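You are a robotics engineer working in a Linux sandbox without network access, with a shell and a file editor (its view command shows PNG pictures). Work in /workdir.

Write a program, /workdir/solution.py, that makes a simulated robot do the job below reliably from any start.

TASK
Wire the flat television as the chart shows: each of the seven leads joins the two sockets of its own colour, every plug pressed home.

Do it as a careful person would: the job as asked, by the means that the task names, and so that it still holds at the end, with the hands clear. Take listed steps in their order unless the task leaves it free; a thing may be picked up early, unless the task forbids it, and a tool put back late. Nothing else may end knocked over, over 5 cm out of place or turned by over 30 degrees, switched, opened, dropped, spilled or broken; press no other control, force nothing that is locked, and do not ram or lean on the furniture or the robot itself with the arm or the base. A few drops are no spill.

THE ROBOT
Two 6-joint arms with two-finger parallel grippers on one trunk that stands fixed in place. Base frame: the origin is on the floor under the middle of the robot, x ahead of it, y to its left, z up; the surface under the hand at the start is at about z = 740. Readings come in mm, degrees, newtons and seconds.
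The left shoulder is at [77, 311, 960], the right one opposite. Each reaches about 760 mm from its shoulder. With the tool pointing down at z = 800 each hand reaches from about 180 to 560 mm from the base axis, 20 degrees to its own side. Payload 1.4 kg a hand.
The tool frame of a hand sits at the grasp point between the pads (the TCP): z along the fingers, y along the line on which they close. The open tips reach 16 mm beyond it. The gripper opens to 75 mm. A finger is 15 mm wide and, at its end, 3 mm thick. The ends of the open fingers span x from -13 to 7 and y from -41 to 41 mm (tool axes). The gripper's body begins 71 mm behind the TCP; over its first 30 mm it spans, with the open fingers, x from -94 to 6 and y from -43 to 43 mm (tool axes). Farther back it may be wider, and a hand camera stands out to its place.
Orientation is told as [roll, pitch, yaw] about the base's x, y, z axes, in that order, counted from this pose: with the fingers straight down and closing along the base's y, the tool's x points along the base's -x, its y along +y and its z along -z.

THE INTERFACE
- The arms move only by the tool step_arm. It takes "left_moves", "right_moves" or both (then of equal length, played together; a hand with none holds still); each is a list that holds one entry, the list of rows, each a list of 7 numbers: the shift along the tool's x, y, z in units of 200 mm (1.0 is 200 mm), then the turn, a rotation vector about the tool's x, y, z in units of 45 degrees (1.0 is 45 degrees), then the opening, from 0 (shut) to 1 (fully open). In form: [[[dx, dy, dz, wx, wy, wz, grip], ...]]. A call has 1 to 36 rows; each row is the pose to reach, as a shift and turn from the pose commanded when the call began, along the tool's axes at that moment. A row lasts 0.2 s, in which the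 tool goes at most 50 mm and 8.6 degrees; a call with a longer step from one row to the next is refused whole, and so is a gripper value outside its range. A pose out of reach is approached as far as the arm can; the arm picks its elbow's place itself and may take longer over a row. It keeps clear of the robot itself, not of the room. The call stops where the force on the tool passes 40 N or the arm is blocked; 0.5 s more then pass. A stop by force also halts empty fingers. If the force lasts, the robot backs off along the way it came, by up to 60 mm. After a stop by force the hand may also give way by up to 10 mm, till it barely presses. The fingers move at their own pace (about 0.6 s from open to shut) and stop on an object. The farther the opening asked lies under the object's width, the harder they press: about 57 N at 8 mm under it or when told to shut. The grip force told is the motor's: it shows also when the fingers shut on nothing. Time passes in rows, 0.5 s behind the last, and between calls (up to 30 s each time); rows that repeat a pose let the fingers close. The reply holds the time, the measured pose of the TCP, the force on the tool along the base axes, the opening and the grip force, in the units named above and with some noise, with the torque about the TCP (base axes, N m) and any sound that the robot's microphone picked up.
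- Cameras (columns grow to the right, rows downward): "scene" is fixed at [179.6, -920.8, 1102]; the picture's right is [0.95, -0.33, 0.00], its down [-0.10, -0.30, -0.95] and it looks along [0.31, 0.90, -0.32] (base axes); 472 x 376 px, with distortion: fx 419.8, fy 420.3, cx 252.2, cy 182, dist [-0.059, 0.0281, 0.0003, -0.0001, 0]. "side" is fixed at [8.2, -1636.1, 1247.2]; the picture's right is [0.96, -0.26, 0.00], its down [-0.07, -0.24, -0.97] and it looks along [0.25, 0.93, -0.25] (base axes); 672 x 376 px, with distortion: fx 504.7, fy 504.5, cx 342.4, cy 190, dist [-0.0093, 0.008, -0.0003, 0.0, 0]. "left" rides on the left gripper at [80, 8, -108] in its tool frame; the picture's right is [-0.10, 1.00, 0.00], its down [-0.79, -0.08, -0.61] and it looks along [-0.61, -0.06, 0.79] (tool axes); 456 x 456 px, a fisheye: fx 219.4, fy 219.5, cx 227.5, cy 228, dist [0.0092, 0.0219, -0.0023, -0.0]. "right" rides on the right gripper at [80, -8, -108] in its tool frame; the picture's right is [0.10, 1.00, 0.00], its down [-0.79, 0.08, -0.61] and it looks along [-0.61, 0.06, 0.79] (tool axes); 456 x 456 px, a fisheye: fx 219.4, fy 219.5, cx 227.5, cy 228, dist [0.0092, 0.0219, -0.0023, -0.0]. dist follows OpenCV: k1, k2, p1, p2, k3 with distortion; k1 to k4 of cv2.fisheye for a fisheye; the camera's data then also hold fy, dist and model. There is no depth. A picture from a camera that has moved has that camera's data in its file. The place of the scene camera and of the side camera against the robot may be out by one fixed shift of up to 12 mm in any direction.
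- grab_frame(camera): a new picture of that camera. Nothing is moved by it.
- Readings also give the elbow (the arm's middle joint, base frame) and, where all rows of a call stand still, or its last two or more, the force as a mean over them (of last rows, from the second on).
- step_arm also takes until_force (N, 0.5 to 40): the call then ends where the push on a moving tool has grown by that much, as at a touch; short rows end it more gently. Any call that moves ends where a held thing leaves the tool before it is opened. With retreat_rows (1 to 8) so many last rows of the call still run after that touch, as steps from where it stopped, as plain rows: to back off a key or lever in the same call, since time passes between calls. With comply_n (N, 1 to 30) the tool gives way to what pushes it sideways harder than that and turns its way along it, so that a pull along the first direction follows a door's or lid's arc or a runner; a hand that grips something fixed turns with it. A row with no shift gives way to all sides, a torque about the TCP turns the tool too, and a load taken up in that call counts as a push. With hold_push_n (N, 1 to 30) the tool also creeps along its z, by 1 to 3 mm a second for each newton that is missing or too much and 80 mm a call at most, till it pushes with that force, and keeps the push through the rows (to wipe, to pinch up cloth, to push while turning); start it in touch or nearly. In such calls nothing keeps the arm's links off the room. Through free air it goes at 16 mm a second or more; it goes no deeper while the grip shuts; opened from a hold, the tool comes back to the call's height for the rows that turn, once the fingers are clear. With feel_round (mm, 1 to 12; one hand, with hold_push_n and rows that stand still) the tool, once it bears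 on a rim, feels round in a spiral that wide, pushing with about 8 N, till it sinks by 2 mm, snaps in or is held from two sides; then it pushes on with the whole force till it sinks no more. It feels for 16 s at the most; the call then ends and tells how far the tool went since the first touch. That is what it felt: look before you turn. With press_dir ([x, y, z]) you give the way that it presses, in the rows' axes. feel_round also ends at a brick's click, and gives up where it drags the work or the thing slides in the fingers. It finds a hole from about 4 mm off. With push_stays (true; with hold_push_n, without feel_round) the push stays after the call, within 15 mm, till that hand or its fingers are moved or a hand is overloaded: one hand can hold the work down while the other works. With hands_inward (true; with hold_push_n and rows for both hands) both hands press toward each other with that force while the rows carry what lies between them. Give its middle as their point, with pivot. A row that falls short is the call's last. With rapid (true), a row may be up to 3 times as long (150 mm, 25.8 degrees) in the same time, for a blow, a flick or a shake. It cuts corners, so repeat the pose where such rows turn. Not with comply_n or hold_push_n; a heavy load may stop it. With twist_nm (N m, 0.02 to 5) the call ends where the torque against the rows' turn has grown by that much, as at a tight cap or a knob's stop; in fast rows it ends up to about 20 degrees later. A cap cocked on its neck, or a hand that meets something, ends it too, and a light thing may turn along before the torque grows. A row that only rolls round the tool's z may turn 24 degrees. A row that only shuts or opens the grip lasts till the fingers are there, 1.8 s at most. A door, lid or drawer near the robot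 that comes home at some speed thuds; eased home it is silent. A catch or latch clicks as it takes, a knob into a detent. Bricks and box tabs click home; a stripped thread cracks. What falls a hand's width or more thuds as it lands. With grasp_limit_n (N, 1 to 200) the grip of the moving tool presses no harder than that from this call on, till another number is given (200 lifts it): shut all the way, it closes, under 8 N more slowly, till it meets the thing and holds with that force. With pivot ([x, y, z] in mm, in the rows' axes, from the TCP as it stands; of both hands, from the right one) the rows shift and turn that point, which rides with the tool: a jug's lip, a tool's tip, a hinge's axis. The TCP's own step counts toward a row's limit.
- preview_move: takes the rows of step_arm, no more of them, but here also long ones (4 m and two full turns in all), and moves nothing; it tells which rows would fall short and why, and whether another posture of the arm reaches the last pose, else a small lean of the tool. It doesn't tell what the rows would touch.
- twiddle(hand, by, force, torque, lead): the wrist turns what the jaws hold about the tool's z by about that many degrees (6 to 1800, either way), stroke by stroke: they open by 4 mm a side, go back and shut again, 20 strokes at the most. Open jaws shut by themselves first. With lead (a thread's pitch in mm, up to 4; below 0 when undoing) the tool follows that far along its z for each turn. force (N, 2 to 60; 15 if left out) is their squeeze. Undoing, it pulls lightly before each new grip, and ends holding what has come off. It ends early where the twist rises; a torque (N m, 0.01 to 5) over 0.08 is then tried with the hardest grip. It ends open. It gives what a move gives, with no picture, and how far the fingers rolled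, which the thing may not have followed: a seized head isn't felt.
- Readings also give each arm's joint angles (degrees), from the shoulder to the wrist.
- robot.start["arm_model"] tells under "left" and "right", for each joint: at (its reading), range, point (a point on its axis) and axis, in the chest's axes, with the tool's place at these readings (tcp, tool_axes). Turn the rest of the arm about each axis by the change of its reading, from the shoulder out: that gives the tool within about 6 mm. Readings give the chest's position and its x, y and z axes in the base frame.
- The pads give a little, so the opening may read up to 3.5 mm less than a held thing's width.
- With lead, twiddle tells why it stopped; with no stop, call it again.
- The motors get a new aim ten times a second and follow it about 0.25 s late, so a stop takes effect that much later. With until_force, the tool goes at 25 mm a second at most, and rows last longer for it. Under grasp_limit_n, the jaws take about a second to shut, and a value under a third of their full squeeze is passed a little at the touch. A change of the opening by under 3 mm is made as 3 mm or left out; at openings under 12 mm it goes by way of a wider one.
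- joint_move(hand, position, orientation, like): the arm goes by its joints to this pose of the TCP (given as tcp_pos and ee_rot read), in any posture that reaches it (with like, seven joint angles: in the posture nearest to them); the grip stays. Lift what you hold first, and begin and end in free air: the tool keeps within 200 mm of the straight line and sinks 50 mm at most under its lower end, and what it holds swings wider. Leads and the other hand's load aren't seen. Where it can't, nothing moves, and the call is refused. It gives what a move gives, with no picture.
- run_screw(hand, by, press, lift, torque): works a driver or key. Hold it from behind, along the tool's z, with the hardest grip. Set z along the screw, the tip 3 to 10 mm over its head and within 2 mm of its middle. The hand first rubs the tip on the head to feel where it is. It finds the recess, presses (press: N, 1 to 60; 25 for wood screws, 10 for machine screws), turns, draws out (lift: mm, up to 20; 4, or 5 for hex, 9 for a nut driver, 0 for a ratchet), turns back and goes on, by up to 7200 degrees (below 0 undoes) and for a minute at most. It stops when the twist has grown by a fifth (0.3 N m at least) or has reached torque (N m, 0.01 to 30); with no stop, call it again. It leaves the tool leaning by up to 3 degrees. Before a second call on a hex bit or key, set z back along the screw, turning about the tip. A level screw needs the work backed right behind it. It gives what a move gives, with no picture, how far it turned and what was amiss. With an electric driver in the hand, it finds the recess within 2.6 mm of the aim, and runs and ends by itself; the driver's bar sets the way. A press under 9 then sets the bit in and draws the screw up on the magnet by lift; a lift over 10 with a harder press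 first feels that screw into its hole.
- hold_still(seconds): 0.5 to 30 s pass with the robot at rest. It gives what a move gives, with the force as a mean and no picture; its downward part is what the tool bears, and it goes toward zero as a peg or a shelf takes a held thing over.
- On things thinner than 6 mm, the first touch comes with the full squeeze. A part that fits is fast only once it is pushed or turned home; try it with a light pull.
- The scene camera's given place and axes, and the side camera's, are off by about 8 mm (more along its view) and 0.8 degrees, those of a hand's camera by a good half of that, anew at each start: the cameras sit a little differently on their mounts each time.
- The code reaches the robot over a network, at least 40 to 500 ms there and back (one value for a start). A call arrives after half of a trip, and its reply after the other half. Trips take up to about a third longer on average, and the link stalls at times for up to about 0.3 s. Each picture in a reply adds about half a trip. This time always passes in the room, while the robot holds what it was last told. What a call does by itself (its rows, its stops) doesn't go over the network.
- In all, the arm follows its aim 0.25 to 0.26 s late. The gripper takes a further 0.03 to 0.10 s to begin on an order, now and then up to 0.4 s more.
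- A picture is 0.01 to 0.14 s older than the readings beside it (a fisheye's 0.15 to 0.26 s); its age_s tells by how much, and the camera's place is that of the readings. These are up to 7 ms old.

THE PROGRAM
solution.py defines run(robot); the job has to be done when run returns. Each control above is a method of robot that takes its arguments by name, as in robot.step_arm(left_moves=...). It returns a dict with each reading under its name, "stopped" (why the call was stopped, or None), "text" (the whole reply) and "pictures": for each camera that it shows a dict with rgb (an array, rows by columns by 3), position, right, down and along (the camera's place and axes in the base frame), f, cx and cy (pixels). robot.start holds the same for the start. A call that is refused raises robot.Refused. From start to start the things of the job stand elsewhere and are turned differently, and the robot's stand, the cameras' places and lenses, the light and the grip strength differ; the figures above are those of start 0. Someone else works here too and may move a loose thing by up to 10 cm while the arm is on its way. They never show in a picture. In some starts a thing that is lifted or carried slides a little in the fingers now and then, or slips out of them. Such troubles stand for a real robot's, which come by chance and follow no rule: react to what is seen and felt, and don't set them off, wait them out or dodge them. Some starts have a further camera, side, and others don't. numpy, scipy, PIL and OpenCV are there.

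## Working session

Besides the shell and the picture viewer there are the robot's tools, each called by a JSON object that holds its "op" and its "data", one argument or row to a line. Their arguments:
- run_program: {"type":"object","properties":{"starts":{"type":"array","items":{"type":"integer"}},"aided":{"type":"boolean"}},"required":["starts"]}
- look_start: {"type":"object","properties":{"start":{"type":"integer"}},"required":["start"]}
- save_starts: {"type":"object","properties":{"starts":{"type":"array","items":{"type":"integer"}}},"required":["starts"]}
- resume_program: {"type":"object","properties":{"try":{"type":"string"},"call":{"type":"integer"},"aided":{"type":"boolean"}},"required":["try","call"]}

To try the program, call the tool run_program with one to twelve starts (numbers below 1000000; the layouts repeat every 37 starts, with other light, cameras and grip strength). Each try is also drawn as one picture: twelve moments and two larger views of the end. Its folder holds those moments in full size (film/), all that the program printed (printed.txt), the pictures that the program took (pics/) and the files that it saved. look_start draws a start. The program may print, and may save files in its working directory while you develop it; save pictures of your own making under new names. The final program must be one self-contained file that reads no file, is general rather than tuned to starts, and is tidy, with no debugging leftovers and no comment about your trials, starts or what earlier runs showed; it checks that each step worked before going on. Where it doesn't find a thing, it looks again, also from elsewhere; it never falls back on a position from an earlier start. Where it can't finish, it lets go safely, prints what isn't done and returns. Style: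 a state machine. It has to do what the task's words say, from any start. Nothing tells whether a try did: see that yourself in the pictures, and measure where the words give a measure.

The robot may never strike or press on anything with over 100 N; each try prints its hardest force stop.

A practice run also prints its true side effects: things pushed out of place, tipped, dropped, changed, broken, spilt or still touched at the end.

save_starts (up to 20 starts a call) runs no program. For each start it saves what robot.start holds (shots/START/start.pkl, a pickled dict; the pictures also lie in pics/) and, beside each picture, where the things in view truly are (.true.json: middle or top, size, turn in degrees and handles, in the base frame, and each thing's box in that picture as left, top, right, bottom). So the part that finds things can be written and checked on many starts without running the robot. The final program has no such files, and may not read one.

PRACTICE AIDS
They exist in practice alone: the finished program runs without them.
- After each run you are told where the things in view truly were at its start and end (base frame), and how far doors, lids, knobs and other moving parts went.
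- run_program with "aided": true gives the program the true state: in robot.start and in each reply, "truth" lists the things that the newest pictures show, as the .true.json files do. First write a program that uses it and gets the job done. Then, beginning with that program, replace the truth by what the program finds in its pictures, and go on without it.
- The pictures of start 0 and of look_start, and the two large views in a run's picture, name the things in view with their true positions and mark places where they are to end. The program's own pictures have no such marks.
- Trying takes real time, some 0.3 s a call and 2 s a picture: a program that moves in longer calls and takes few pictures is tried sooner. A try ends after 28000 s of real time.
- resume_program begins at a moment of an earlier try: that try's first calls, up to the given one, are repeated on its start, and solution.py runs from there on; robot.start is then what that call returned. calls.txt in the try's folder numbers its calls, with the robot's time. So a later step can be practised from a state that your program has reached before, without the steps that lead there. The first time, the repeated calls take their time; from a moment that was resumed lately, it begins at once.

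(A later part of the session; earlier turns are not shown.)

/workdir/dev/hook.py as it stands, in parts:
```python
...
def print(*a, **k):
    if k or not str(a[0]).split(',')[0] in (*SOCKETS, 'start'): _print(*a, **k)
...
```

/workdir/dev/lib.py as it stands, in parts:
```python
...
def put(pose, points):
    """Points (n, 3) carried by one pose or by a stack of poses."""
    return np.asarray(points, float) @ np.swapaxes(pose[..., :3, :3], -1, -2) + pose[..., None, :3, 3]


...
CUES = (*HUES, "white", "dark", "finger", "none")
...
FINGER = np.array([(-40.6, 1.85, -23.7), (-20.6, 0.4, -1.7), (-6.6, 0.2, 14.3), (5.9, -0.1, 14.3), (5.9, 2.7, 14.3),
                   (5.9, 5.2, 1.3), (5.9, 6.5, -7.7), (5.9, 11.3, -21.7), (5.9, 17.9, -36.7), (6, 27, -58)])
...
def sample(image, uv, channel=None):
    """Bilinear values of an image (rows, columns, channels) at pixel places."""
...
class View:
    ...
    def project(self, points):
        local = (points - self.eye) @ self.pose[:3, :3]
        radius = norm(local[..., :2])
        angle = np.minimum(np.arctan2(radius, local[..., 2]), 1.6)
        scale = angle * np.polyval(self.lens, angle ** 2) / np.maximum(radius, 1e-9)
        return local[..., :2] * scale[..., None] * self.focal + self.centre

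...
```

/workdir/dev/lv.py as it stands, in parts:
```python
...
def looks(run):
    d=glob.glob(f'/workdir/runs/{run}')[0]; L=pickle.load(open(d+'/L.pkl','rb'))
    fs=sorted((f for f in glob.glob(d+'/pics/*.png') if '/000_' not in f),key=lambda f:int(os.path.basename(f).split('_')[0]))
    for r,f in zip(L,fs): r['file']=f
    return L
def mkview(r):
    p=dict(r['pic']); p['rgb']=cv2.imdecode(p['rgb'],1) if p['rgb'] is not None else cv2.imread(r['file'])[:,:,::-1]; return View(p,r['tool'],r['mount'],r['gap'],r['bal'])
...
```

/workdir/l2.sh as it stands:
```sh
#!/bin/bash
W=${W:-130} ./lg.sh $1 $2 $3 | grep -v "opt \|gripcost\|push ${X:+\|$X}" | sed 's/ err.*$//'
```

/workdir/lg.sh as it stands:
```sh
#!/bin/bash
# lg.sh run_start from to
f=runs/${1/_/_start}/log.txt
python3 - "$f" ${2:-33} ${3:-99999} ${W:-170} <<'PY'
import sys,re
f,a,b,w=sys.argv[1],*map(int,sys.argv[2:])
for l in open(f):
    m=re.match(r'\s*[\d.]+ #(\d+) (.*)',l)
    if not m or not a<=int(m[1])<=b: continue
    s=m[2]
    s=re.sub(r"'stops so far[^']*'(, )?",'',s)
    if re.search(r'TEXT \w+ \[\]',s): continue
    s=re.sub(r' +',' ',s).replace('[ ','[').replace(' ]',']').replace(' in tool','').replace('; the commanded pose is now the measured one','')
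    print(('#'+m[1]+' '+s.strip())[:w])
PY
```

```bash
cd /workdir && grep -n "^def \|^class \|    def " src/b_see.py && cat dev/t_wrap2.py && sed -n '/^def find_plug/,$p' src/b_see.py
```

```text
16:def sample(image, uv, channel=None):
28:def ramp(x, low, high):
32:def colour_cues(rgb):
44:class View:
47:    def __init__(self, picture, tool, mount, gap, balance):
55:    def project(self, points):
62:    def ray(self, uv):
71:    def cues(self):
75:    def grain(self):
84:    def free(self):
93:    def sees(self, uv):
96:    def find_edges(self, uv, normal, cue, reach):
113:    def fit(self, outline, pose, prior, spread, reaches=(5, 3, 2, 2, 1.5)):
141:    def rate(self, probes, poses, edge_weight=1.0):
160:    def search(self, probes, prior, spread, about=None, count=2500, edge_weight=1.0):
175:def finger_outline(gap, side, root=False):
180:def along_line(corners, step):
190:def calibrate_mount(view, nominal):
206:def finger_probes(view, tool, gap):
223:def find_hands(views, skew, slack):
231:    def cost(x):
241:class Boxes:
244:    def __init__(self, boxes, step):
264:    def hidden(self, points, eye):
272:    def outline(self, view, pose, masked=True):
291:    def probes(self, view, pose, depth, most=160, masked=False):
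320:def tv_guess(x, y, yaw):
324:def find_tv(view, guess, slack):
331:def track_tv(view, prior, slack, tilt):
349:def roll_between(a, b):
354:def plug_faces(eye):
365:class PlugPatch:
368:    def __init__(self, view, colour, pose):
383:    def blur(self, flat, width=1.05):
387:    def draw(self, poses):
399:    def improve(self, pose, prior, spread):
446:def spaced(spread, step, most=np.inf):
451:class PlugScan:
455:    def __init__(self, view, colour):
463:    def rate(self, pose, slides=np.zeros((1, 2), int)):
474:    def search(self, prior, spread):
490:def receded(view, plug, sign=1):
496:def find_plug(view, colour, prior, spread):
523:def axis_plane(view, plug):
528:def is_plugged(view, colour, socket):
538:def fit_offsets(sightings, tv):
540:    def residuals(x):
555:def level(angle):
561:def colour_at(view, colour, points):
566:def plug_likeness(view, colour, points):
579:def cable_likeness(view, colour, points, across):
593:def flat_ground(points):
597:def trace_cable(view, colour, plug, whole, ground):
621:def find_lead(view, colour, allowed, ground=flat_ground, whole=True, decoys=()):
647:def lying_plug(path):
652:def clutter(view, colour, points):
from lv import *
import re
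def wrapped(v,colour):
    out=[]
    for side in (1,-1):
        pts=np.array([(6,side*(v.gap/2+y*(-z-15)/2.2),z) for z in np.arange(-26,-57,-1.) for y in (0.35,0.55,0.75)])
        c=sample(v.cues,v.project(put(v.tool,pts)),CUES.index(colour)).reshape(-1,3)
        out.append(c.max(0).min())
    return np.array(out)
if __name__=='__main__':
  for d in sorted(glob.glob('/workdir/runs/03[24]_start*')):
    run=os.path.basename(d); L=looks(run); prev=None; out=[]
    for r in L:
        if r['state']=='seat' and prev!='seat':
            w=wrapped(mkview(r),r['colour'])
            if w.max()>0.3: out.append(f"#{r['n']}{r['h'][0]} {r['colour']} {w.max():.1f}")
        prev=r['state']
    print(run,out)
def find_plug(view, colour, prior, spread):
    """A plug's pose near a prior (spread: along and about the plug's axes), and how well it fits (0 to 1)."""
    model, spread = PLUGS[colour], np.array(spread, float)
    pose = prior = receded(view, prior)
    scan = PlugScan(view, colour) if spread[:3].max() > 3 else None
    if scan:
        pose = scan.search(prior, spread)
    patch, guesses = PlugPatch(view, colour, pose), [pose]
    pose = pose @ turn(Z, roll_between(pose, prior))
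    depths = (-8, 0, 8) if spread[:3].max() > 8 else (-4, 0, 4)
    for roll in np.arange(-90, 90, 18.0):
        for depth in depths if abs(roll) < 2.5 * spread[5] else ():
            start = shift(depth * unit(place(pose) - view.eye)) @ pose @ turn(Z, roll)
            guess, _ = view.fit(model.outline, start, prior @ turn(Z, roll), np.minimum(spread, 12), (4, 3, 2, 1.5))
            if all(norm(untwist(inv(other) @ guess) / np.repeat([1.5, 5], 3)) > 1 for other in guesses):
                guesses.append(guess)
    for keep, steps in ((4, 1), (2, 3), (1, 3), (1, 4)):
        ranked = []
        for guess in guesses:
            for _ in range(steps):
                guess, mismatch = patch.improve(guess, prior, spread)
            ranked.append((mismatch, guess))
        guesses = [guess for _, guess in sorted(ranked, key=lambda entry: entry[0])[:keep]]
    found = view.fit(model.outline, guesses[0], guesses[0], np.full(6, 0.05), (1.5,))[1]
    return receded(view, guesses[0], -1), (found + scan.rate(guesses[0])[0]) / 2 if scan else found


def axis_plane(view, plug):
    """The normal of the plane in which a picture shows a plug's axis to lie."""
    return unit(np.cross(place(plug) - view.eye, plug[:3, 2]))


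def is_plugged(view, colour, socket):
    """Whether a picture shows a plug home in this socket, where it covers the dark slot."""
    seated = socket @ shift(SEAT_HEIGHT * Z) @ DOWN
    lines = np.array([[(x, y, 0) for y in (-3.5, 0, 3.5)] for x in (0, -6.5, 6.5)])
    uv = view.project(put(socket, lines[:, None] + np.array([*product((-1.5, 0, 1.5), (-1.5, 0, 1.5), [0])])[:, None]))
    slot, *rims = sample(view.rgb, uv).max(-1).mean(-1)
    covered = view.sees(uv).all() and (slot > 0.62 * np.minimum(*rims)).all()
    return covered and find_plug(view, colour, seated, (1, 1, 1, 2, 2, 2))[1] > 0.3


def fit_offsets(sightings, tv):
    """Each arm's joint offsets and the television's pose, from (hand, joints, television in the tool's frame)."""
    def residuals(x):
        errors = [untwist(inv(tv_guess(*x[:3]) @ inv(seen)) @ forward(hand, q + x[3:].reshape(2, 6)[HANDS.index(hand)]))
                  for hand, q, seen in sightings]
        return np.r_[(errors / np.repeat([1.5, 0.4], 3)).ravel(), x[3:] / np.tile([2, 0.8, 0.8, 2.5, 2, 2], 2)]

    x = least_squares(residuals, np.r_[place(tv)[:2], heading(tv[:3, 0]), np.zeros(12)], loss="soft_l1").x
    return dict(zip(HANDS, x[3:].reshape(2, 6))), tv_guess(*x[:3])


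# ---------------------------------------------------------------- leads lying about

LEAD_LENGTH = {"brown": 221, "orange": 242, "blue": 243, "white": 245, "green": 243, "red": 256, "yellow": 256}
TRACE_STEP = 7.0


def level(angle):
    """Level unit vectors with these headings."""
    angle = np.radians(angle)
    return np.stack([np.cos(angle), np.sin(angle), np.zeros_like(angle)], -1)


def colour_at(view, colour, points):
    uv = view.project(points)
    return sample(view.cues, uv, CUES.index(colour)) * view.sees(uv)


def plug_likeness(view, colour, points):
    """How much a plug of this colour seems to lie at each point."""
    ring = level(np.arange(0, 360, 30.0))
    core, edge, around = (points[..., None, :] + radius * ring for radius in (4, 11, 24))
    likeness = np.sort(colour_at(view, colour, core), -1)[..., 2:].mean(-1)
    likeness -= np.sort(colour_at(view, colour, around), -1)[..., 9]
    if colour in ("orange", "brown"):
        chroma = np.ptp(sample(view.rgb, view.project(np.concatenate([core, edge], -2))), axis=-1).max(-1)
        chroma /= np.median(sample(view.rgb, view.project(around))[..., 1], -1) + 0.05
        likeness *= ramp(chroma, *((0.5, 0.7) if colour == "orange" else (0.7, 0.5)))
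    return ramp(likeness, 0, 0.2 if colour == "white" else 0.6)


def cable_likeness(view, colour, points, across):
    """How much a cable of this colour seems to run through each point."""
    if colour == "brown":
        # So thin, brown shows little hue; but no other cable is both warmer and less red than the ground.
        uv = view.project(points + np.multiply.outer([0, 6, -6], across))
        on, *beside = np.log(sample(view.rgb, uv) + 0.05)
        red, green, blue = np.moveaxis(on - beside, -1, 0)
        ridge = np.minimum((red - blue) / 0.1, (0.25 * (red - blue) - red) / 0.1) * ramp(red - green - 1.2 * (green - blue), 0.2, 0.05)
        return np.tanh(np.maximum(ridge, 0)).mean(0) ** 2 * view.sees(uv[0])
    offsets = (0, 5, -5, 11, -11) if colour == "white" else (0, 5, -5)
    on, *beside = colour_at(view, colour, points + np.multiply.outer(offsets, across))
    return np.tanh(np.maximum(on - np.sort(beside, 0)[len(beside) // 2], 0) / (0.1 if colour == "white" else 0.3))


def flat_ground(points):
    return points * [1, 1, 0] + TABLE_Z * Z


def trace_cable(view, colour, plug, whole, ground):
    """The likeliest course of a cable that leaves this plug, whole or a stretch, and its score (0 to 1)."""
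    angle = np.arange(0, 360, 4.0)
    paths, score = np.tile(plug - 5 * Z, (len(angle), 1, 1)), np.zeros(len(angle))
    steps = round((LEAD_LENGTH[colour] - 5 if whole else 90) / TRACE_STEP)
    for step in range(steps):
        bends = np.array([-16, -7, 0, 7, 16]) if step > 1 else np.zeros(1)
        angle, score = (angle[:, None] + bends).ravel(), (score[:, None] - (bends / 35) ** 2).ravel()
        paths = np.repeat(paths, len(bends), 0)
        head = ground(paths[:, -1] + TRACE_STEP * level(angle)) + 4 * Z
        paths = np.concatenate([paths, head[:, None]], 1)
        if 1 < step < steps - 2:
            score += cable_likeness(view, colour, head, level(angle + 90))
            order = np.argsort(-score)
            _, first = np.unique(np.round(np.c_[head[:, :2] / 1.2, angle / 8])[order], axis=0, return_index=True)
            keep = order[np.sort(first)[:250]]
            paths, angle, score = paths[keep], angle[keep], score[keep]
    score = score / (steps - 4)
    if whole:
        ends = paths[:, -1, None] + 5 * Z + level(angle)[:, None] * [[-7], [0], [7]]
        score *= 0.7 + 0.3 * plug_likeness(view, colour, ends).max(1)
    return paths[np.argmax(score)], score.max()


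def find_lead(view, colour, allowed, ground=flat_ground, whole=True, decoys=()):
    """A lying lead's course from a plug on, and its score.

    allowed(points) tells where it may lie, and ground(points) sets points down on what lies under them.
    It starts in plain view and within an arm's reach, and not at one of the decoys, which proved to be something else.
    """
    grid = np.stack(np.meshgrid(np.arange(130, 800, 3.0), np.arange(-700, 740, 3.0), 0, indexing="ij"), -1)
    grid = ground(grid[:, :, 0]) + 9 * Z
    smooth = ndimage.uniform_filter(colour_at(view, colour, grid), 3)
    spots = grid[(smooth > ndimage.uniform_filter(smooth, 13) + 0.06) & allowed(grid) & (norm(grid - view.eye) < 600)]
    likeness = plug_likeness(view, colour, spots) * (np.hypot(spots[:, 0] - 60, np.abs(spots[:, 1]) - 300) < 590)
    for decoy in decoys:
        likeness = likeness * (norm(spots - decoy) > 25)
    best = None, 0.0
    for _ in range(5):
        if likeness.max(initial=0) < 0.3 or best[1] > 0.9:
            break
        near = norm(spots - spots[np.argmax(likeness)])
        plug = np.average(spots[near < 16], 0, likeness[near < 16] ** 3)
        path, score = trace_cable(view, colour, plug, whole, ground)
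        score *= (0.6 + 0.4 * likeness.max()) * (0.7 + 0.3 * allowed(path).mean() if whole else 1)
        best = max(best, (path, score), key=lambda found: found[1])
        likeness = likeness * (near > 20)
    return best


def lying_plug(path):
    """The pose of the plug at the start of a lead's course, if it lies on a narrow face."""
    return shift(path[0] + 4 * Z) @ turn(Z, heading(path[0] - path[4])) @ turn(Y, 90) @ turn(Z, 90)


def clutter(view, colour, points):
    """How much of other leads lies at each point of the table."""
    uv = view.project(points)
    cues = sample(view.cues, uv)
    others = [i for i, name in enumerate(HUES) if HUES[name] != HUES.get(colour)]
    white = cues[..., CUES.index("white")]
    white = ramp(white - np.median(white), 0.1, 0.25) * (colour != "white")
    return np.maximum(cues[..., others].max(-1) * (cues[..., CUES.index(colour)] < 0.5 + (colour == "white")), white) * view.sees(uv)
```

```bash
cd /workdir && sed -n 1,175p src/b_see.py && cat dev/lv.py && cat dev/hook.py
```

```text
# ---------------------------------------------------------------- pictures

HUES = {"red": 2, "orange": 23, "brown": 23, "yellow": 47, "green": 135, "blue": 221}
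HUE_WIDTH = {"red": 7, "orange": 7, "brown": 8, "yellow": 8, "green": 24, "blue": 14}
CUES = (*HUES, "white", "dark", "finger", "none")
GRAINS = 12
TABLE_TINT = np.array([0.93, 1.0, 0.975])

# The outline of a finger as its camera sees it: x, distance from the pad's face, z.
FINGER = np.array([(-40.6, 1.85, -23.7), (-20.6, 0.4, -1.7), (-6.6, 0.2, 14.3), (5.9, -0.1, 14.3), (5.9, 2.7, 14.3),
                   (5.9, 5.2, 1.3), (5.9, 6.5, -7.7), (5.9, 11.3, -21.7), (5.9, 17.9, -36.7), (6, 27, -58)])
FINGER_TIP = np.vstack([FINGER[:8], [(5.9, 0, -23.7), (-6.6, 2.7, 14.3), (-40.6, 8, -23.7)]])
RANDOM = np.random.default_rng(0)


def sample(image, uv, channel=None):
    """Bilinear values of an image (rows, columns, channels) at pixel places."""
    u = np.clip(uv[..., 0], 0, image.shape[1] - 1.001)
    v = np.clip(uv[..., 1], 0, image.shape[0] - 1.001)
    i, j = v.astype(int), u.astype(int)
    a, b = v - i, u - j
    if channel is None:
        a, b, channel = a[..., None], b[..., None], slice(None)
    return ((image[i, j, channel] * (1 - b) + image[i, j + 1, channel] * b) * (1 - a)
            + (image[i + 1, j, channel] * (1 - b) + image[i + 1, j + 1, channel] * b) * a)


def ramp(x, low, high):
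    return np.clip((x - low) / (high - low), 0, 1)


def colour_cues(rgb):
    """For each cue, how well each pixel of a white-balanced image has that colour (0 to 1)."""
    hue, saturation, value = cv2.split(cv2.cvtColor(rgb.astype(np.float32), cv2.COLOR_RGB2HSV))
    strength = saturation * value / (value + 0.08)
    maps = []
    for name, centre in HUES.items():
        off = ((hue - centre + 180) % 360 - 180) / (HUE_WIDTH[name] + 1.0 / (strength + 0.05))
        maps.append(np.exp(-0.5 * off ** 2) * ramp(strength, *((0.12, 0.32) if name == "brown" else (0.14, 0.45))))
    grey, dark = ramp(strength, 0.3, 0.12), ramp(value, 0.8, 0.2)
    return np.dstack([*maps, grey * ramp(value, 0.3, 1.5), dark, dark * ramp(strength, 0.45, 0.2), 0 * value])


class View:
    """A hand camera's picture, with the tool's pose and the camera's place on the tool."""

    def __init__(self, picture, tool, mount, gap, balance):
        self.rgb = cv2.GaussianBlur(picture["rgb"].astype(np.float32) / balance.astype(np.float32), (0, 0), 0.6)
        self.focal = np.array([picture["f"], picture["fy"]])
        self.centre = np.array([picture["cx"], picture["cy"]])
        self.lens = np.r_[np.asarray(picture["dist"])[::-1], 1]
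        self.tool, self.gap, self.pose = tool, gap, tool @ mount
        self.eye = place(self.pose)

    def project(self, points):
        local = (points - self.eye) @ self.pose[:3, :3]
        radius = norm(local[..., :2])
        angle = np.minimum(np.arctan2(radius, local[..., 2]), 1.6)
        scale = angle * np.polyval(self.lens, angle ** 2) / np.maximum(radius, 1e-9)
        return local[..., :2] * scale[..., None] * self.focal + self.centre

    def ray(self, uv):
        flat = (np.asarray(uv, float) - self.centre) / self.focal
        angle = norm(flat)
        for _ in range(6):
            angle = norm(flat) / np.polyval(self.lens, angle ** 2)
        local = np.concatenate([unit(flat) * np.sin(angle)[..., None], np.cos(angle)[..., None]], -1)
        return local @ self.pose[:3, :3].T

    @cached_property
    def cues(self):
        return colour_cues(self.rgb)

    @cached_property
    def grain(self):
        """For each of the GRAINS, how well edges run that way at each pixel (-1 to 1), however faint they are."""
        image = np.log(self.rgb + 0.15)
        slope = cv2.Sobel(image, cv2.CV_32F, 0, 1, scale=1 / 8) - 1j * cv2.Sobel(image, cv2.CV_32F, 1, 0, scale=1 / 8)
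        doubled = np.square(slope).sum(-1) / (np.square(np.abs(slope)).sum(-1) + 0.012 ** 2)
        maps = (doubled[..., None] * np.exp(-2j * np.pi * np.arange(GRAINS) / GRAINS)).real.astype(np.float32)
        return cv2.GaussianBlur(maps, (0, 0), 0.9)

    @cached_property
    def free(self):
        """The pixels that the hand itself does not cover."""
        mask = np.zeros(self.rgb.shape[:2], np.uint8)
        cv2.circle(mask, tuple(int(c) for c in self.centre), min(mask.shape) // 2 - 5, 1, -1)
        body = [(7, y, -56) for y in range(-64, 65, 8)] + [(7, 64, -150), (7, -64, -150)]
        for outline in (*(finger_outline(self.gap, side, root=True) for side in (1, -1)), np.array(body, float)):
            cv2.fillPoly(mask, [np.round(self.project(put(self.tool, outline)) * 16).astype(np.int32)], 0, shift=4)
        return mask.astype(np.float32)[..., None]

    def sees(self, uv):
        return sample(self.free, uv, 0) > 0.5

    def find_edges(self, uv, normal, cue, reach):
        """Along each normal, the offset to the likeliest edge and the trust in it."""
        steps = np.arange(-reach - 1, reach + 1.01, 0.5)
        line = uv[:, None] + steps[:, None] * normal[:, None]
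        along = normal[:, None, ::-1] * [0.7, -0.7]
        profile = (sample(self.rgb, line + along) + sample(self.rgb, line - along)) / 2
        slope = norm(profile[:, 2:] - profile[:, :-2])
        left, mid, right = slope[:, :-2], slope[:, 1:-1], slope[:, 2:]
        offset = steps[2:-2] + 0.25 * np.clip((right - left) / np.maximum(2 * mid - left - right, 1e-6), -1, 1)
        contrast = mid / (norm(profile[:, 2:-2]) + 0.4)
        trust = ((mid >= left) & (mid > right)) * contrast ** 2 / (contrast ** 2 + 0.04 ** 2)
        inner, outer = (sample(self.cues, line[:, 2:-2] + d * normal[:, None], cue[:, None]) for d in (-1.6, 1.6))
        trust *= np.where(cue[:, None] == CUES.index("none"), 0.5, np.clip(0.25 + 1.5 * (inner - outer), 0.02, 1))
        best = np.argmax(trust * np.sqrt(contrast) * np.exp(-(offset / reach) ** 2), 1)
        rows = np.arange(len(uv))
        return offset[rows, best], trust[rows, best]

    def fit(self, outline, pose, prior, spread, reaches=(5, 3, 2, 2, 1.5)):
        """Move a model till its edges lie on the picture's; returns its pose and the share of edges found.

        outline(view, pose) gives edge points, tangents and outward directions in the model's frame, and
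        their cues.  spread tells how far the pose may lie from the prior, along and about the model's axes.
        """
        stiffness = 1 / np.square(spread)
        found = 0.0
        for reach in reaches:
            points, tangent, outward, cue = outline(self, pose)
            if len(points) < 8:
                return pose, 0.0
            uv = self.project(put(pose, points))
            grad = np.stack([self.project(put(pose, points + 0.1 * axis)) - uv for axis in np.eye(3)], -1) / 0.1
            normal = unit((grad @ tangent[..., None])[..., 0])[:, ::-1] * [1, -1]
            normal *= np.sign(np.einsum("ni,nij,nj->n", normal, grad, outward) + 1e-9)[:, None]
            push = np.einsum("ni,nij->nj", normal, grad)
            slope = np.hstack([push, np.radians(np.cross(points, push))])
            offset, trust = self.find_edges(uv, normal, cue, reach)
            away, step = untwist(inv(prior) @ pose), np.zeros(6)
            for _ in range(4):
                weight = 1.5 * trust / (1 + ((offset - slope @ step) / (0.3 * reach)) ** 2) ** 2
                step = np.linalg.solve(slope.T * weight @ slope + np.diag(stiffness),
                                       slope.T * weight @ offset - stiffness * away)
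            pose = pose @ twist(step)
            found = float(np.mean((np.abs(offset - slope @ step) < 0.8) & (trust > 0.12)))
        return pose, found

    def rate(self, probes, poses, edge_weight=1.0):
        """How well a model fits at each pose: its colour inside, none outside, and contrast at its edges."""
        inner, outer, cue, filling, filling_cue = probes
        uv = self.project(put(poses, np.vstack([inner, outer, filling])))
        limit = np.array(self.rgb.shape[1::-1]) - 1
        u, v = np.moveaxis(np.clip(uv + 0.5, 0, limit).astype(int), -1, 0)
        free = self.free[v, u, 0]
        colour = self.cues[v, u, np.r_[cue, cue, filling_cue]] * free
        n = len(inner)
        both = free[:, :n] * free[:, n:2 * n] if len(filling) else 1
        score = ((colour[:, :n] - colour[:, n:2 * n]) * both).mean(1)
        if len(filling):
            score += 0.5 * colour[:, 2 * n:].mean(1)
        if edge_weight:
            a, b = self.rgb[v[:, :n], u[:, :n]], self.rgb[v[:, n:2 * n], u[:, n:2 * n]]
            contrast = norm(a - b) / (norm(a + b) / 2 + 0.4)
            score += edge_weight * (both * contrast / (contrast + 0.1)).mean(1)
        return score

    def search(self, probes, prior, spread, about=None, count=2500, edge_weight=1.0):
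        """The best-rated pose round the prior; spread is along and about the axes of the frame 'about'."""
        about = prior if about is None else about
        x = RANDOM.normal(size=(count, 6))
        for width in (0.35, 0.22, 0.14, 0.08, 0.04, 0.0):
            x = np.clip(x, -3.2, 3.2)
            poses = about @ twist(x * spread) @ inv(about) @ prior
            score = self.rate(probes, poses, edge_weight) - 0.004 * np.square(x).sum(1)
            order = np.argsort(-score)
            elite = x[order[:max(4, int(120 * width))]]
            x = np.vstack([elite, elite[RANDOM.integers(len(elite), size=count // 3)]
                           + RANDOM.normal(size=(count // 3, 6)) * width * RANDOM.uniform(0.3, 1.2, (count // 3, 1))])
        return poses[order[0]], float(score[order[0]])


def finger_outline(gap, side, root=False):
from u import *
def looks(run):
    d=glob.glob(f'/workdir/runs/{run}')[0]; L=pickle.load(open(d+'/L.pkl','rb'))
    fs=sorted((f for f in glob.glob(d+'/pics/*.png') if '/000_' not in f),key=lambda f:int(os.path.basename(f).split('_')[0]))
    for r,f in zip(L,fs): r['file']=f
    return L
def mkview(r):
    p=dict(r['pic']); p['rgb']=cv2.imdecode(p['rgb'],1) if p['rgb'] is not None else cv2.imread(r['file'])[:,:,::-1]; return View(p,r['tool'],r['mount'],r['gap'],r['bal'])
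def show(r,rad=45,sc=4,gain=150,draw=True):
    v=mkview(r); pts=[]; c=None; t=f"#{r['n']} {r['h'][0]} {r['state']}"
    for f in r['fits']:
        if f[0]=='plug':
            _,col,prior,spread,pose,fo=f; P=PLUGS[col].outline(v,pose)[0]; pts.append((v.project(put(pose,P)),(0,0,255) if not pts else (255,0,255))); c=v.project(put(pose,[(0,0,3)]))[0]; t+=f' {fo:.2f}'
        if f[0]=='tv':
            P=TV_SHARP.outline(v,f[1])[0]; pts.append((v.project(put(f[1],P)),(255,255,0)))
        if f[0]=='lead' and f[2] is not None and f[3]>.4: pts.append((v.project(f[2]),(0,0,255)))
    if c is None or rad>200: c=(228,228); sc=rad*sc/228; rad=228
    return label(crop(v,c,rad,sc,pts if draw else [],gain),t)
if __name__=='__main__':
    ims=[]; rad=float(os.environ.get('R',45)); sc=float(os.environ.get('S',340))/2/rad
    for a in sys.argv[1:]:
        run,ns=a.split(':'); L=looks(run.replace('_','_start'))
        for n in ns.split(','):
            lo,hi=(n.split('-')*2)[:2]
            ims+=[show(r,rad,sc,draw=not os.environ.get('RAW')) for r in L if int(lo)<=r['n']<=int(hi)]
    sheet(ims,int(os.environ.get('N',4)))


# ---- development hooks
import pickle, time, traceback
np.set_printoptions(precision=1, suppress=True, linewidth=200)
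LOGF = open('log.txt', 'w'); LOOKS = []; J = [None]; NCALL = [0]; CAP = [99999]; WALL = Counter()
def log(*a):
    t = J[0].arms.reading['time_s'] if J[0] else 0
    print(f'{t:6.1f} #{NCALL[0]}', *a, file=LOGF, flush=True)
class Proxy:
    def __init__(s, r): s.r = r; s.start = r.start; s.Refused = r.Refused; s.truth = r.start.get('truth')
    def __getattr__(s, n):
        def f(**k):
            if NCALL[0] >= CAP[0]: raise KeyError('cap')
            t0 = time.time(); rep = getattr(s.r, n)(**k); NCALL[0] += 1; WALL[n] += time.time() - t0; WALL['n' + n] += 1
            if rep.get('truth'): s.truth = rep['truth']
            odd = [l for l in rep['text'].split('\n') if l and not l.startswith(('time_s', 'left_', 'right_', 'chest', 'stops so far', 'left joints allow', 'right joints allow', 'head pan'))]
            if odd and n != 'grab_frame': log('   TEXT', n, odd)
            return rep
        return f
_look = Arms.look
def look(s, h):
    v = _look(s, h); p = dict(s.picture); p['rgb'] = None
    v.rec = dict(n=NCALL[0], h=h, pic=p, tool=v.tool, mount=s.mount[h], gap=v.gap, bal=s.balance[h], fits=[], truth=s.robot.truth, state=STATE[0], colour=J[0].colour, tv=J[0].room.tv)
    LOOKS.append(v.rec); return v
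Arms.look = look
_fp = find_plug
def find_plug(view, colour, prior, spread):
    pose, f = _fp(view, colour, prior, spread); view.rec['fits'].append(('plug', colour, prior, np.array(spread), pose, f))
    T = [np.array(t['centre']) for t in view.rec['truth'] or [] if t['name'] == colour + ' plug']
    c = put(pose, [(0, 0, 3.5)])[0]
    log('   plug', view.rec['h'][0], f'{f:.2f}', 'in tool', place(inv(view.tool) @ pose), round(Hold(inv(view.tool) @ pose).tilt), round(roll_between(turn(Y, Hold(inv(view.tool) @ pose).tilt), inv(view.tool) @ pose)), 'd', untwist(inv(prior) @ pose), 'err', min((c - t for t in T), key=norm) if T else '')
    return pose, f
_fl = find_lead
def find_lead(view, colour, *a, **k):
    p, sc = _fl(view, colour, *a, **k); view.rec['fits'].append(('lead', colour, p, sc))
    if sc > .3: log('   lead', colour, round(sc, 2), p[0], p[-1])
    return p, sc
_ft = find_tv
def find_tv(view, *a):
    p, f = _ft(view, *a); view.rec['fits'].append(('tv', p, f)); log('   tv', round(f, 2), untwist(p)); return p, f
_op = optimise
def optimise(cost, centre, *a):
    t = time.process_time(); x, c = _op(cost, centre, *a)
    if c > .3: log('   opt', len(x), round(c, 2), x if len(x) < 7 else '', round(time.process_time() - t, 1))
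    return x, c
STATE = ['']
def wrap(cls, name, after=None, state=False):
    f = getattr(cls, name)
    def g(s, *a, **k):
        if state: STATE[0] = name; log(name.upper(), s.colour, s.hand, round(s.wanted.tilt) if s.wanted and name[:4] == 'take' else '', s.berth.name if s.berth and name != 'recover' else '', {h: (round(v.tilt), round(v.front), 'wn'[not v.wide]) for h, v in s.holds.items()})
        try: r = f(s, *a, **k)
        except Setback as e:
            if state: log('SETBACK', e)
            raise
        if after: after(s, r, *a)
        return r
    g.__name__ = name; setattr(cls, name, g)
for n in ('survey', 'fetch', 'take_hanging', 'take_over', 'seat', 'release', 'unplug', 'lay_down', 'recover', 'finish', 'inspect'):
    if hasattr(Job, n): wrap(Job, n, state=True)
def true_plug(j, near):
    T = [t for t in j.arms.robot.truth or [] if t['name'] == j.colour + ' plug']
    return min(T, key=lambda t: norm(np.array(t['centre']) - near)) if T else None
def _sight(s, r):
    b = s.berth
    LOOKS[-1]['fits'].append(('tv', s.seen_tv, 1)); LOOKS[-1]['berth'] = (b.hand, b.colour, b.index, b.yaw, b.hold.tilt)
    pl = s.arms.tool(b.hand) @ s.holds[b.hand].plug
    p = inv(b.mouth(s.seen_tv)) @ pl @ inv(inv(b.mouth(s.seen_tv)) @ frame(b.seated(s.seen_tv)[:3, :3]))
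    t = true_plug(s, place(pl))
    log('  tip', r[0], 'h %.1f' % (r[0][2] - r[0][0] * r[1][2] / r[1][0]), 'rot', untwist(p)[3:], *(('true', b.mouth(s.seen_tv)[:3, :3].T @ (t['centre'] + 13.5 * pl[:3, 2] - place(b.mouth(s.seen_tv))), t['yaw'], t['tilt']) if t else ()))
wrap(Job, 'sight', _sight)
wrap(Job, 'press', lambda s, r: log(' PRESS', r))
wrap(Job, 'enter', lambda s, r, aim, leans: log(' ENTER', aim, leans, put(inv(s.berth.mouth(s.seen_tv)) @ s.arms.tool(s.berth.hand) @ s.holds[s.berth.hand].plug, [PLUG_TIP * Z])[0], bool(r)))
wrap(Arms, 'grip', lambda s, r, h, o: log('  grip', h, o, 'gap', s.gap(h), 'z', place(s.tool(h))))
wrap(Arms, 'push', lambda s, r, h, *st: log('  push', st[-1][2], 'F', np.array(s.reading[h + '_force'])))
wrap(Job, 'plan_offer', lambda s, r, *a: log('  offer %.2f' % r[0], place(r[1]).round(), np.round(attitude_angles(r[1]))))
wrap(Job, 'plan_grip', lambda s, r, *a: log('  gripcost %.2f' % r[0]))
wrap(Job, 'plan_pass', lambda s, r, *a: log('  pass %.2f' % r[0], place(r[1]).round(), np.round(attitude_angles(r[1])), np.round(attitude_angles(r[2]))))
wrap(Job, 'plan_pick', lambda s, r, h, *a: r[0] < 9 and log('  pick', h, '%.2f' % r[0], place(r[1]).round(), round(r[2].tilt), r[2].wide))
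wrap(Job, 'plan_lowering', lambda s, r, h, *a: log('  lower', h, place(r).round(), np.round(attitude_angles(r))))
wrap(Job, 'feel', lambda s, r, *a: log(' FEEL', s.depth))
wrap(Job, 'rise', lambda s, r, h: log('  rise lag', norm(put(s.arms.tool(h), [0 * Z, CAMERA]) - put(forward(h, s.arms.aim[h] - s.arms.sag[h]), [0 * Z, CAMERA]))))
_play = Arms.play
def play(s, rows, *a):
    try: _play(s, rows, *a)
    finally:
        if 'other arm' in s.reading['text']:
            P = {h: Posture(h, np.array(rows[h]) if h in rows else s.aim[h][None], 20) for h in HANDS}
            log('   ARMS dist', P['left'].distance(P['right'].balls, RADII).round())
Arms.play = play
def devrun(robot, main):
    t = time.process_time(); J[0] = Job(Proxy(robot))
    try: main(J[0])
    except Exception as e: print(repr(e)[:150]); log(traceback.format_exc())
    pickle.dump(LOOKS, open('L.pkl', 'wb'))
    print('seated', len(J[0].room.seated), 'cpu', round(time.process_time() - t)); log('WALL', {k: round(v) for k, v in WALL.items()})
_print = print
def print(*a, **k):
    if k or not str(a[0]).split(',')[0] in (*SOCKETS, 'start'): _print(*a, **k)
LAYOUTS = {0: [('blu', 357, 267), ('blu', 600, 248), ('bro', 500, -335), ('bro', 706, -254), ('ora', 306, 286), ('ora', 524, 391), ('red', 470, -473), ('red', 712, -388), ('yel', 410, 295), ('yel', 666, 287)], 1: [('blu', 308, 380), ('blu', 533, 285), ('bro', 353, -213), ('bro', 565, -275), ('ora', 354, 487), ('ora', 595, 489), ('red', 315, -370), ('red', 570, -340), ('yel', 194, 406), ('yel', 450, 393)], 2: [('blu', 271, 285), ('blu', 514, 280), ('bro', 195, -192), ('bro', 387, -302), ('ora', 304, 448), ('ora', 534, 521), ('red', 299, -326), ('red', 546, -392), ('yel', 200, 376), ('yel', 455, 357)], 3: [('blu', 180, 354), ('blu', 423, 362), ('bro', 206, -185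), ('bro', 423, -224), ('ora', 198, 542), ('ora', 440, 535), ('red', 380, -278), ('red', 636, -276), ('yel', 210, 389), ('yel', 466, 374)], 4: [('blu', 384, 263), ('blu', 627, 252), ('bro', 384, -377), ('bro', 604, -354), ('ora', 297, 327), ('ora', 518, 424), ('red', 472, -375), ('red', 728, -390), ('yel', 380, 311), ('yel', 637, 297)], 5: [('blu', 202, 419), ('blu', 440, 364), ('bro', 307, -204), ('bro', 524, -246), ('ora', 201, 559), ('ora', 439, 517), ('red', 192, -275), ('red', 446, -244), ('yel', 306, 376), ('yel', 560, 370)], 6: [('blu', 231, 300), ('blu', 474, 318), ('bro', 389, -269), ('bro', 572, -145), ('ora', 201, 378), ('ora', 425, 468), ('red', 300, -302), ('red', 536, -399), ('yel', 298, 335), ('yel', 551, 376)], 7: [('blu', 256, 404), ('blu', 497, 367), ('bro', 309, -254), ('bro', 528, -283), ('ora', 401, 548), ('ora', 641, 518), ('red', 241, -363), ('red', 496, -333), ('yel', 227, 456), ('yel', 480, 414)], 8: [('blu', 275, 352), ('blu', 518, 356), ('bro', 281, -154), ('bro', 469, -271), ('ora', 391, 533), ('ora', 629, 491), ('red', 339, -317), ('red', 589, -264), ('yel', 342, 315), ('yel', 583, 402)], 9: [('blu', 332, 345), ('blu', 573, 311), ('bro', 526, -340), ('bro', 712, -221), ('ora', 329, 491), ('ora', 570, 465), ('red', 372, -355), ('red', 627, -383), ('yel', 337, 389), ('yel', 592, 359)], 10: [('blu', 414, 292), ('blu', 657, 276), ('bro', 296, -233), ('bro', 509, -287), ('ora', 480, 440), ('ora', 719, 406), ('red', 377, -330), ('red', 629, -283), ('yel', 281, 304), ('yel', 535, 335)], 11: [('blu', 393, 267), ('blu', 636, 271), ('bro', 461, -334), ('bro', 674, -274), ('ora', 448, 325), ('ora', 688, 292), ('red', 429, -430), ('red', 663, -326), ('yel', 293, 312), ('yel', 536, 234)], 12: [('blu', 435, 329), ('blu', 653, 427), ('bro', 429, -265), ('bro',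 650, -257), ('ora', 281, 400), ('ora', 521, 427), ('red', 340, -361), ('red', 596, -367), ('yel', 409, 400), ('yel', 653, 322)], 13: [('blu', 302, 396), ('blu', 544, 368), ('bro', 296, -231), ('bro', 514, -193), ('ora', 398, 607), ('ora', 609, 489), ('red', 444, -226), ('red', 671, -343), ('yel', 422, 421), ('yel', 678, 420)], 14: [('blu', 285, 349), ('blu', 528, 340), ('bro', 266, -243), ('bro', 486, -221), ('ora', 405, 438), ('ora', 645, 438), ('red', 405, -327), ('red', 657, -370), ('yel', 396, 358), ('yel', 541, 525)], 15: [('blu', 458, 318), ('blu', 697, 270), ('bro', 383, -230), ('bro', 581, -322), ('ora', 405, 431), ('ora', 644, 464), ('red', 405, -310), ('red', 659, -339), ('yel', 524, 370), ('yel', 766, 285)], 16: [('blu', 190, 387), ('blu', 433, 401), ('bro', 243, -229), ('bro', 462, -203), ('ora', 219, 618), ('ora', 443, 526), ('red', 382, -272), ('red', 637, -289), ('yel', 367, 428), ('yel', 604, 527)], 17: [('blu', 404, 246), ('blu', 647, 239), ('bro', 306, -314), ('bro', 520, -370), ('ora', 305, 344), ('ora', 544, 315), ('red', 396, -350), ('red', 644, -411), ('yel', 424, 295), ('yel', 658, 193)], 18: [('blu', 368, 380), ('blu', 611, 364), ('bro', 281, -149), ('bro', 493, -158), ('ora', 193, 547), ('ora', 434, 533), ('red', 327, -268), ('red', 572, -340), ('yel', 204, 389), ('yel', 447, 472)], 19: [('blu', 339, 286), ('blu', 581, 314), ('bro', 448, -288), ('bro', 668, -269), ('ora', 324, 432), ('ora', 559, 488), ('red', 320, -308), ('red', 576, -287), ('yel', 338, 341), ('yel', 576, 436)]}
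def layout(robot):
    mine = {(t['name'][:3], int(t['centre'][0]), int(t['centre'][1])) for t in robot.start.get('truth') or []}
    return max(LAYOUTS, key=lambda k: len(mine & set(LAYOUTS[k])))
_fh = find_hands
def find_hands(views, skew, slack):
    s, f = _fh(views, skew, slack); log('   hands %.2f' % f, 'skew', skew, '->', s, 'giver in tool', put(inv(views[0].tool), [place(views[1].tool) + s])[0])
    views[0].rec['hands'] = (s, f); return s, f
```

```bash
cd /workdir/dev && cat > t_wrap3.py <<'E'
from lv import *
def wrapped(v,colour,z0=-10):
    z=np.arange(z0,-57,-1.)
    edge=np.interp(-z,-FINGER[4:,2],FINGER[4:,1])
    pts=np.array([[[(6,side*(v.gap/2+s*e),zz) for zz,e in zip(z,edge)] for s in (0.3,0.5,0.7)] for side in (1,-1)])
    c=sample(v.cues,v.project(put(v.tool,pts)),CUES.index(colour))
    return c.max(-1).min(-1)
if __name__=='__main__':
  for d in sorted(glob.glob('/workdir/runs/034_start*')):
    run=os.path.basename(d); L=looks(run); prev=None; out=[]; n=0
    for i,r in enumerate(L):
        if r['state']=='seat' and prev!='seat' or r['state'] in ('take_over','take_hanging','fetch') and r['gap']<17:
            v=mkview(r); w=wrapped(v,r['colour']); w2=wrapped(v,r['colour'],-26); n+=1
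            if w.max()>0.3: out.append(f"#{r['n']}{r['h'][0]} {r['state'][:6]} {r['colour'][:3]} {w.max():.1f}/{w2.max():.1f}")
        prev=r['state']
    print(run,n,out)
E
python t_wrap3.py
```

```text
034_start0 110 ['#368l seat gre 1.0/1.0']
034_start11 92 ['#607r take_o yel 1.0/1.0', '#609r take_o yel 1.0/1.0', '#612r take_o yel 1.0/1.0', '#615r take_o yel 1.0/1.0', '#618r take_o yel 1.0/1.0']
034_start14 94 []
034_start15 98 []
034_start16 135 ['#164l take_o whi 0.7/0.0', '#166l take_o whi 0.7/0.0', '#169l take_o whi 0.7/0.0', '#172l take_o whi 0.7/0.0', '#175l take_o whi 0.7/0.0', '#339r take_o blu 1.0/1.0', '#383r seat blu 1.0/0.0']
034_start17 76 []
034_start18 103 ['#62r take_o gre 1.0/1.0', '#83r seat gre 1.0/0.0', '#172l take_o whi 0.3/0.3', '#175l take_o whi 0.3/0.3']
034_start19 112 []
034_start3 137 ['#162l take_o whi 0.3/0.3', '#164l take_o whi 0.3/0.3', '#167l take_o whi 0.3/0.3', '#170l take_o whi 0.3/0.3', '#173l take_o whi 0.3/0.3', '#562l take_o bro 0.5/0.0', '#564l take_o bro 1.0/0.9', '#566l take_o bro 1.0/1.0', '#569l take_o bro 1.0/1.0', '#572l take_o bro 1.0/1.0', '#575l take_o bro 1.0/1.0', '#961r take_o yel 0.5/0.0', '#963r take_o yel 0.6/0.0', '#966r take_o yel 0.7/0.1', '#969r take_o yel 0.9/0.1', '#972r take_o yel 0.8/0.1']
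034_start5 73 []
034_start8 80 ['#696l take_o bro 0.9/0.0', '#699l seat bro 0.9/0.0']
034_start9 112 ['#66r take_o blu 1.0/1.0', '#68r take_o blu 1.0/1.0', '#70r take_o blu 1.0/1.0', '#73r take_o blu 1.0/1.0', '#76r take_o blu 1.0/1.0', '#79r take_o blu 1.0/1.0', '#246l take_o ora 1.0/1.0']
```

```bash
cd /workdir && RAW=1 R=228 S=300 N=4 python dev/lv.py 034_0:368 034_16:383 034_18:83,62 034_8:699 034_11:612 034_9:70,246 && for r in 16 18 8; do X="ENTER\|PRESS" ./l2.sh 034_$r $( [ $r = 16 ] && echo "380 440" || ([ $r = 18 ] && echo "80 110" || echo "695 720") ) | head -14; echo; done
```

```text
#380 plug l 0.72 [4.2 -0.1 13.4] 53 -90 d [-0.1 1.9 1.6 -0.3 -1.6 0.4]
#380 SEAT blue left ('right', ('blue', 0), 90, False) {'right': (55, 3, 'n'), 'left': (53, 2, 'n')}
#383 plug r 0.77 [3.5 -0.4 12.1] 55 -90 d [-0.4 0. -0. -0. 0.2 0.2]
#383 tip [6.5 -8.7 63.6] h 66.2 rot [-13.8 12.2 1.9] true [8.3 -1. 63.6] 13.0 19
#385 plug r 0.74 [3.5 -0.4 12.1] 55 -90 d [-0.4 0. 0. 0. -0.1 0.1]
#385 tip [13.2 -18.3 37.6] h 42.4 rot [-16.7 10.7 1.8] true [16.7 -9.9 38.4] 13.0 20
#387 plug r 0.57 [3.4 -0.3 12.1] 55 -89 d [-0.3 0. -0.1 -0. 0.5 0.5]
#387 tip [12.5 -15.6 29.6] h 34.0 rot [-15.4 10. 1.3] true [16.9 -7.6 31.1] 13.0 19
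#391 plug r 0.76 [3.4 -0.3 12.1] 55 88 d [-0.3 0. -0. 0. 0.6 -1.5]
#391 tip [-0.2 -11.1 21.7] h 21.6 rot [-13.8 13.1 3.1] true [2.7 -2.9 21.9] 13.0 19
#393 plug r 0.73 [3.4 -0.3 12.1] 55 89 d [-0.3 0. 0. 0. 0.7 -1.4]
#393 tip [1.4 -9.8 17.1] h 17.6 rot [-13.4 12.7 1.4] true [4. -2.1 17.4] 11.0 19
#395 plug r 0.74 [3.4 -0.3 12.1] 55 89 d [-0.3 0. -0. 0. 0.6 -1.5]
#395 tip [1.9 -9.3 16.9] h 17.6 rot [-13.9 12.4 1.7] true [5.5 -1.1 17.4] 11.0 19

#80 plug l 0.84 [4.9 -0. 16.2] 53 -89 d [-0. 1.5 1.4 0.1 -0.2 1.]
#80 SEAT green left ('right', ('green', 1), 90, False) {'right': (52, 2, 'n'), 'left': (53, 0, 'n')}
#83 plug r 0.81 [5. -0.6 11.7] 53 88 d [-0.6 0. 0.1 0. 2.3 -2.]
#83 tip [2.1 -4.8 50.6] h 51.6 rot [-10.2 13.3 4.]
#85 plug r 0.72 [4.9 -0.3 11.7] 53 88 d [-0.3 0. -0. 0. 0.9 -2.1]
#85 tip [10.4 -11.3 23.4] h 27.5 rot [-15.5 10.8 1.7]
#87 plug r 0.91 [5. -0.3 11.7] 53 88 d [-0.3 0. 0.1 0. 1.2 -1.8]
#87 tip [7.7 -8.4 17.9] h 21.0 rot [-13. 11.2 1.4]
#89 plug r 0.91 [4.9 -0.4 11.8] 53 88 d [-0.4 0. 0. 0. 1. -1.6]
#89 tip [6. -8.3 16.8] h 19.3 rot [-13.7 11.6 1.5]
#93 plug r 0.78 [5.1 -0.5 12.] 53 88 d [-0.5 0. 0.3 0. 0.2 -2.3]
#93 tip [-4.4 -0.9 13.4] h 11.4 rot [10.6 13.9 -1.4]
#95 plug r 0.86 [5. -0.7 11.9] 53 -89 d [-0.7 0. -0.2 0. -0.3 0.7]
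#95 tip [-4.9 1.5 9.1] h 6.9 rot [10.8 14.2 -4.5]

#696 plug l 0.85 [4.2 0. 10.7] 58 89 d [0. -0.6 -0.1 -0.1 0.9 -1.1]
#696 SEAT brown left ('left', ('brown', 1), -90, False) {'left': (58, 3, 'n')}
#699 plug l 0.65 [4.3 0.2 10.8] 58 -90 d [0.2 -0. 0.1 -0. -1.5 0.4]
#699 tip [4.3 4.1 46.6] h 48.3 rot [10.7 13.1 -2.5] true [9.7 2.1 47.5] 177.0 17
#701 plug l 0.86 [4.2 0. 10.8] 58 -89 d [0. -0. -0.1 -0. 0.1 0.7]
#701 tip [-5.8 4.3 9.9] h 7.6 rot [13.8 14.2 -1.8] true [-0.8 2. 10.4] 178.0 19
#704 TEXT step_arm ['heard: snap']
#705 RELEASE brown left ('left', ('brown', 1), -90, False) {'left': (58, 3, 'n')}
#706 grip left 26 gap 26.0 z [417.1 281.1 797.4]
#708 rise lag [12.1 12.1]
#708 INSPECT None left ('left', ('brown', 1), -90, False) {}
#711 plug l 0.51 [133.1 -79.7 114.1] 22 -1 d [1.4 2.6 1.2 -12.2 5.5 3.9]
#711 plug l 0.78 [136.6 -14.9 109.7] 29 -2 d [0.8 0.2 -0.9 0.6 13. 2.8]
#711 plug l 0.62 [-61.1 -48.5 168.7] 16 -4 d [0.5 0.3 -0.2 -0.3 -0.4 0.3]
```

View /workdir/v/a.png

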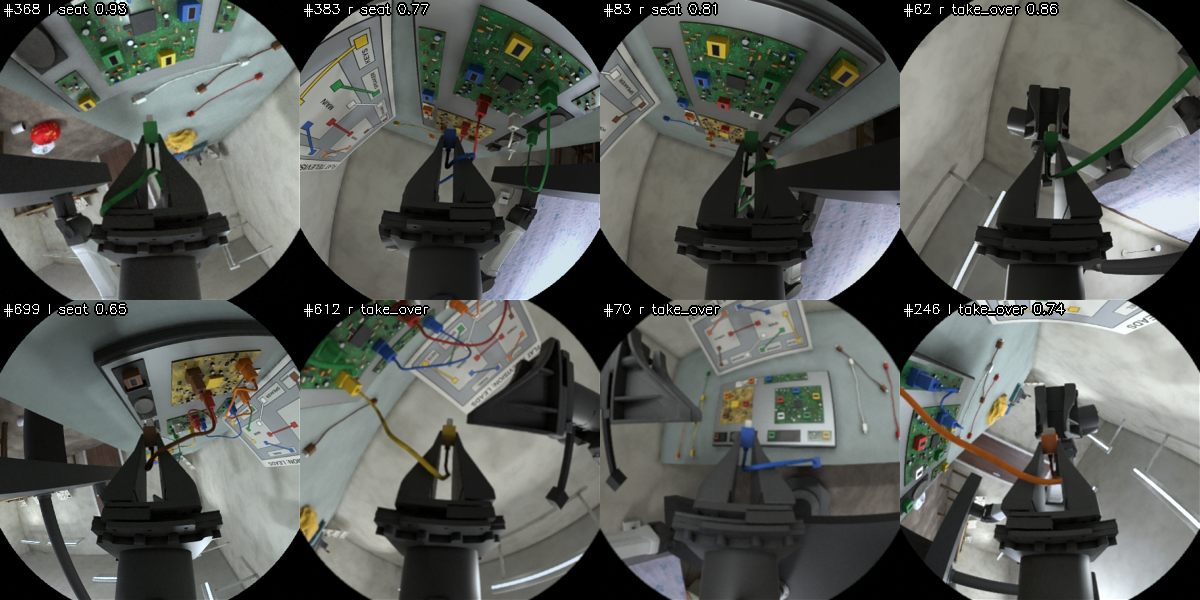

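```bash
cd /workdir && R=75 S=240 N=5 python dev/lv.py 034_0:166,1225-1236 034_3:876-886,902,1109 034_16:530,1280 && X="plug [lr]\|lead\|pick\|grip" ./l2.sh 034_3 868 890 | cut -c1-150
```

```text
#888 SETBACK the fingers do not get round the plug
#888 RECOVER yellow right {}
```

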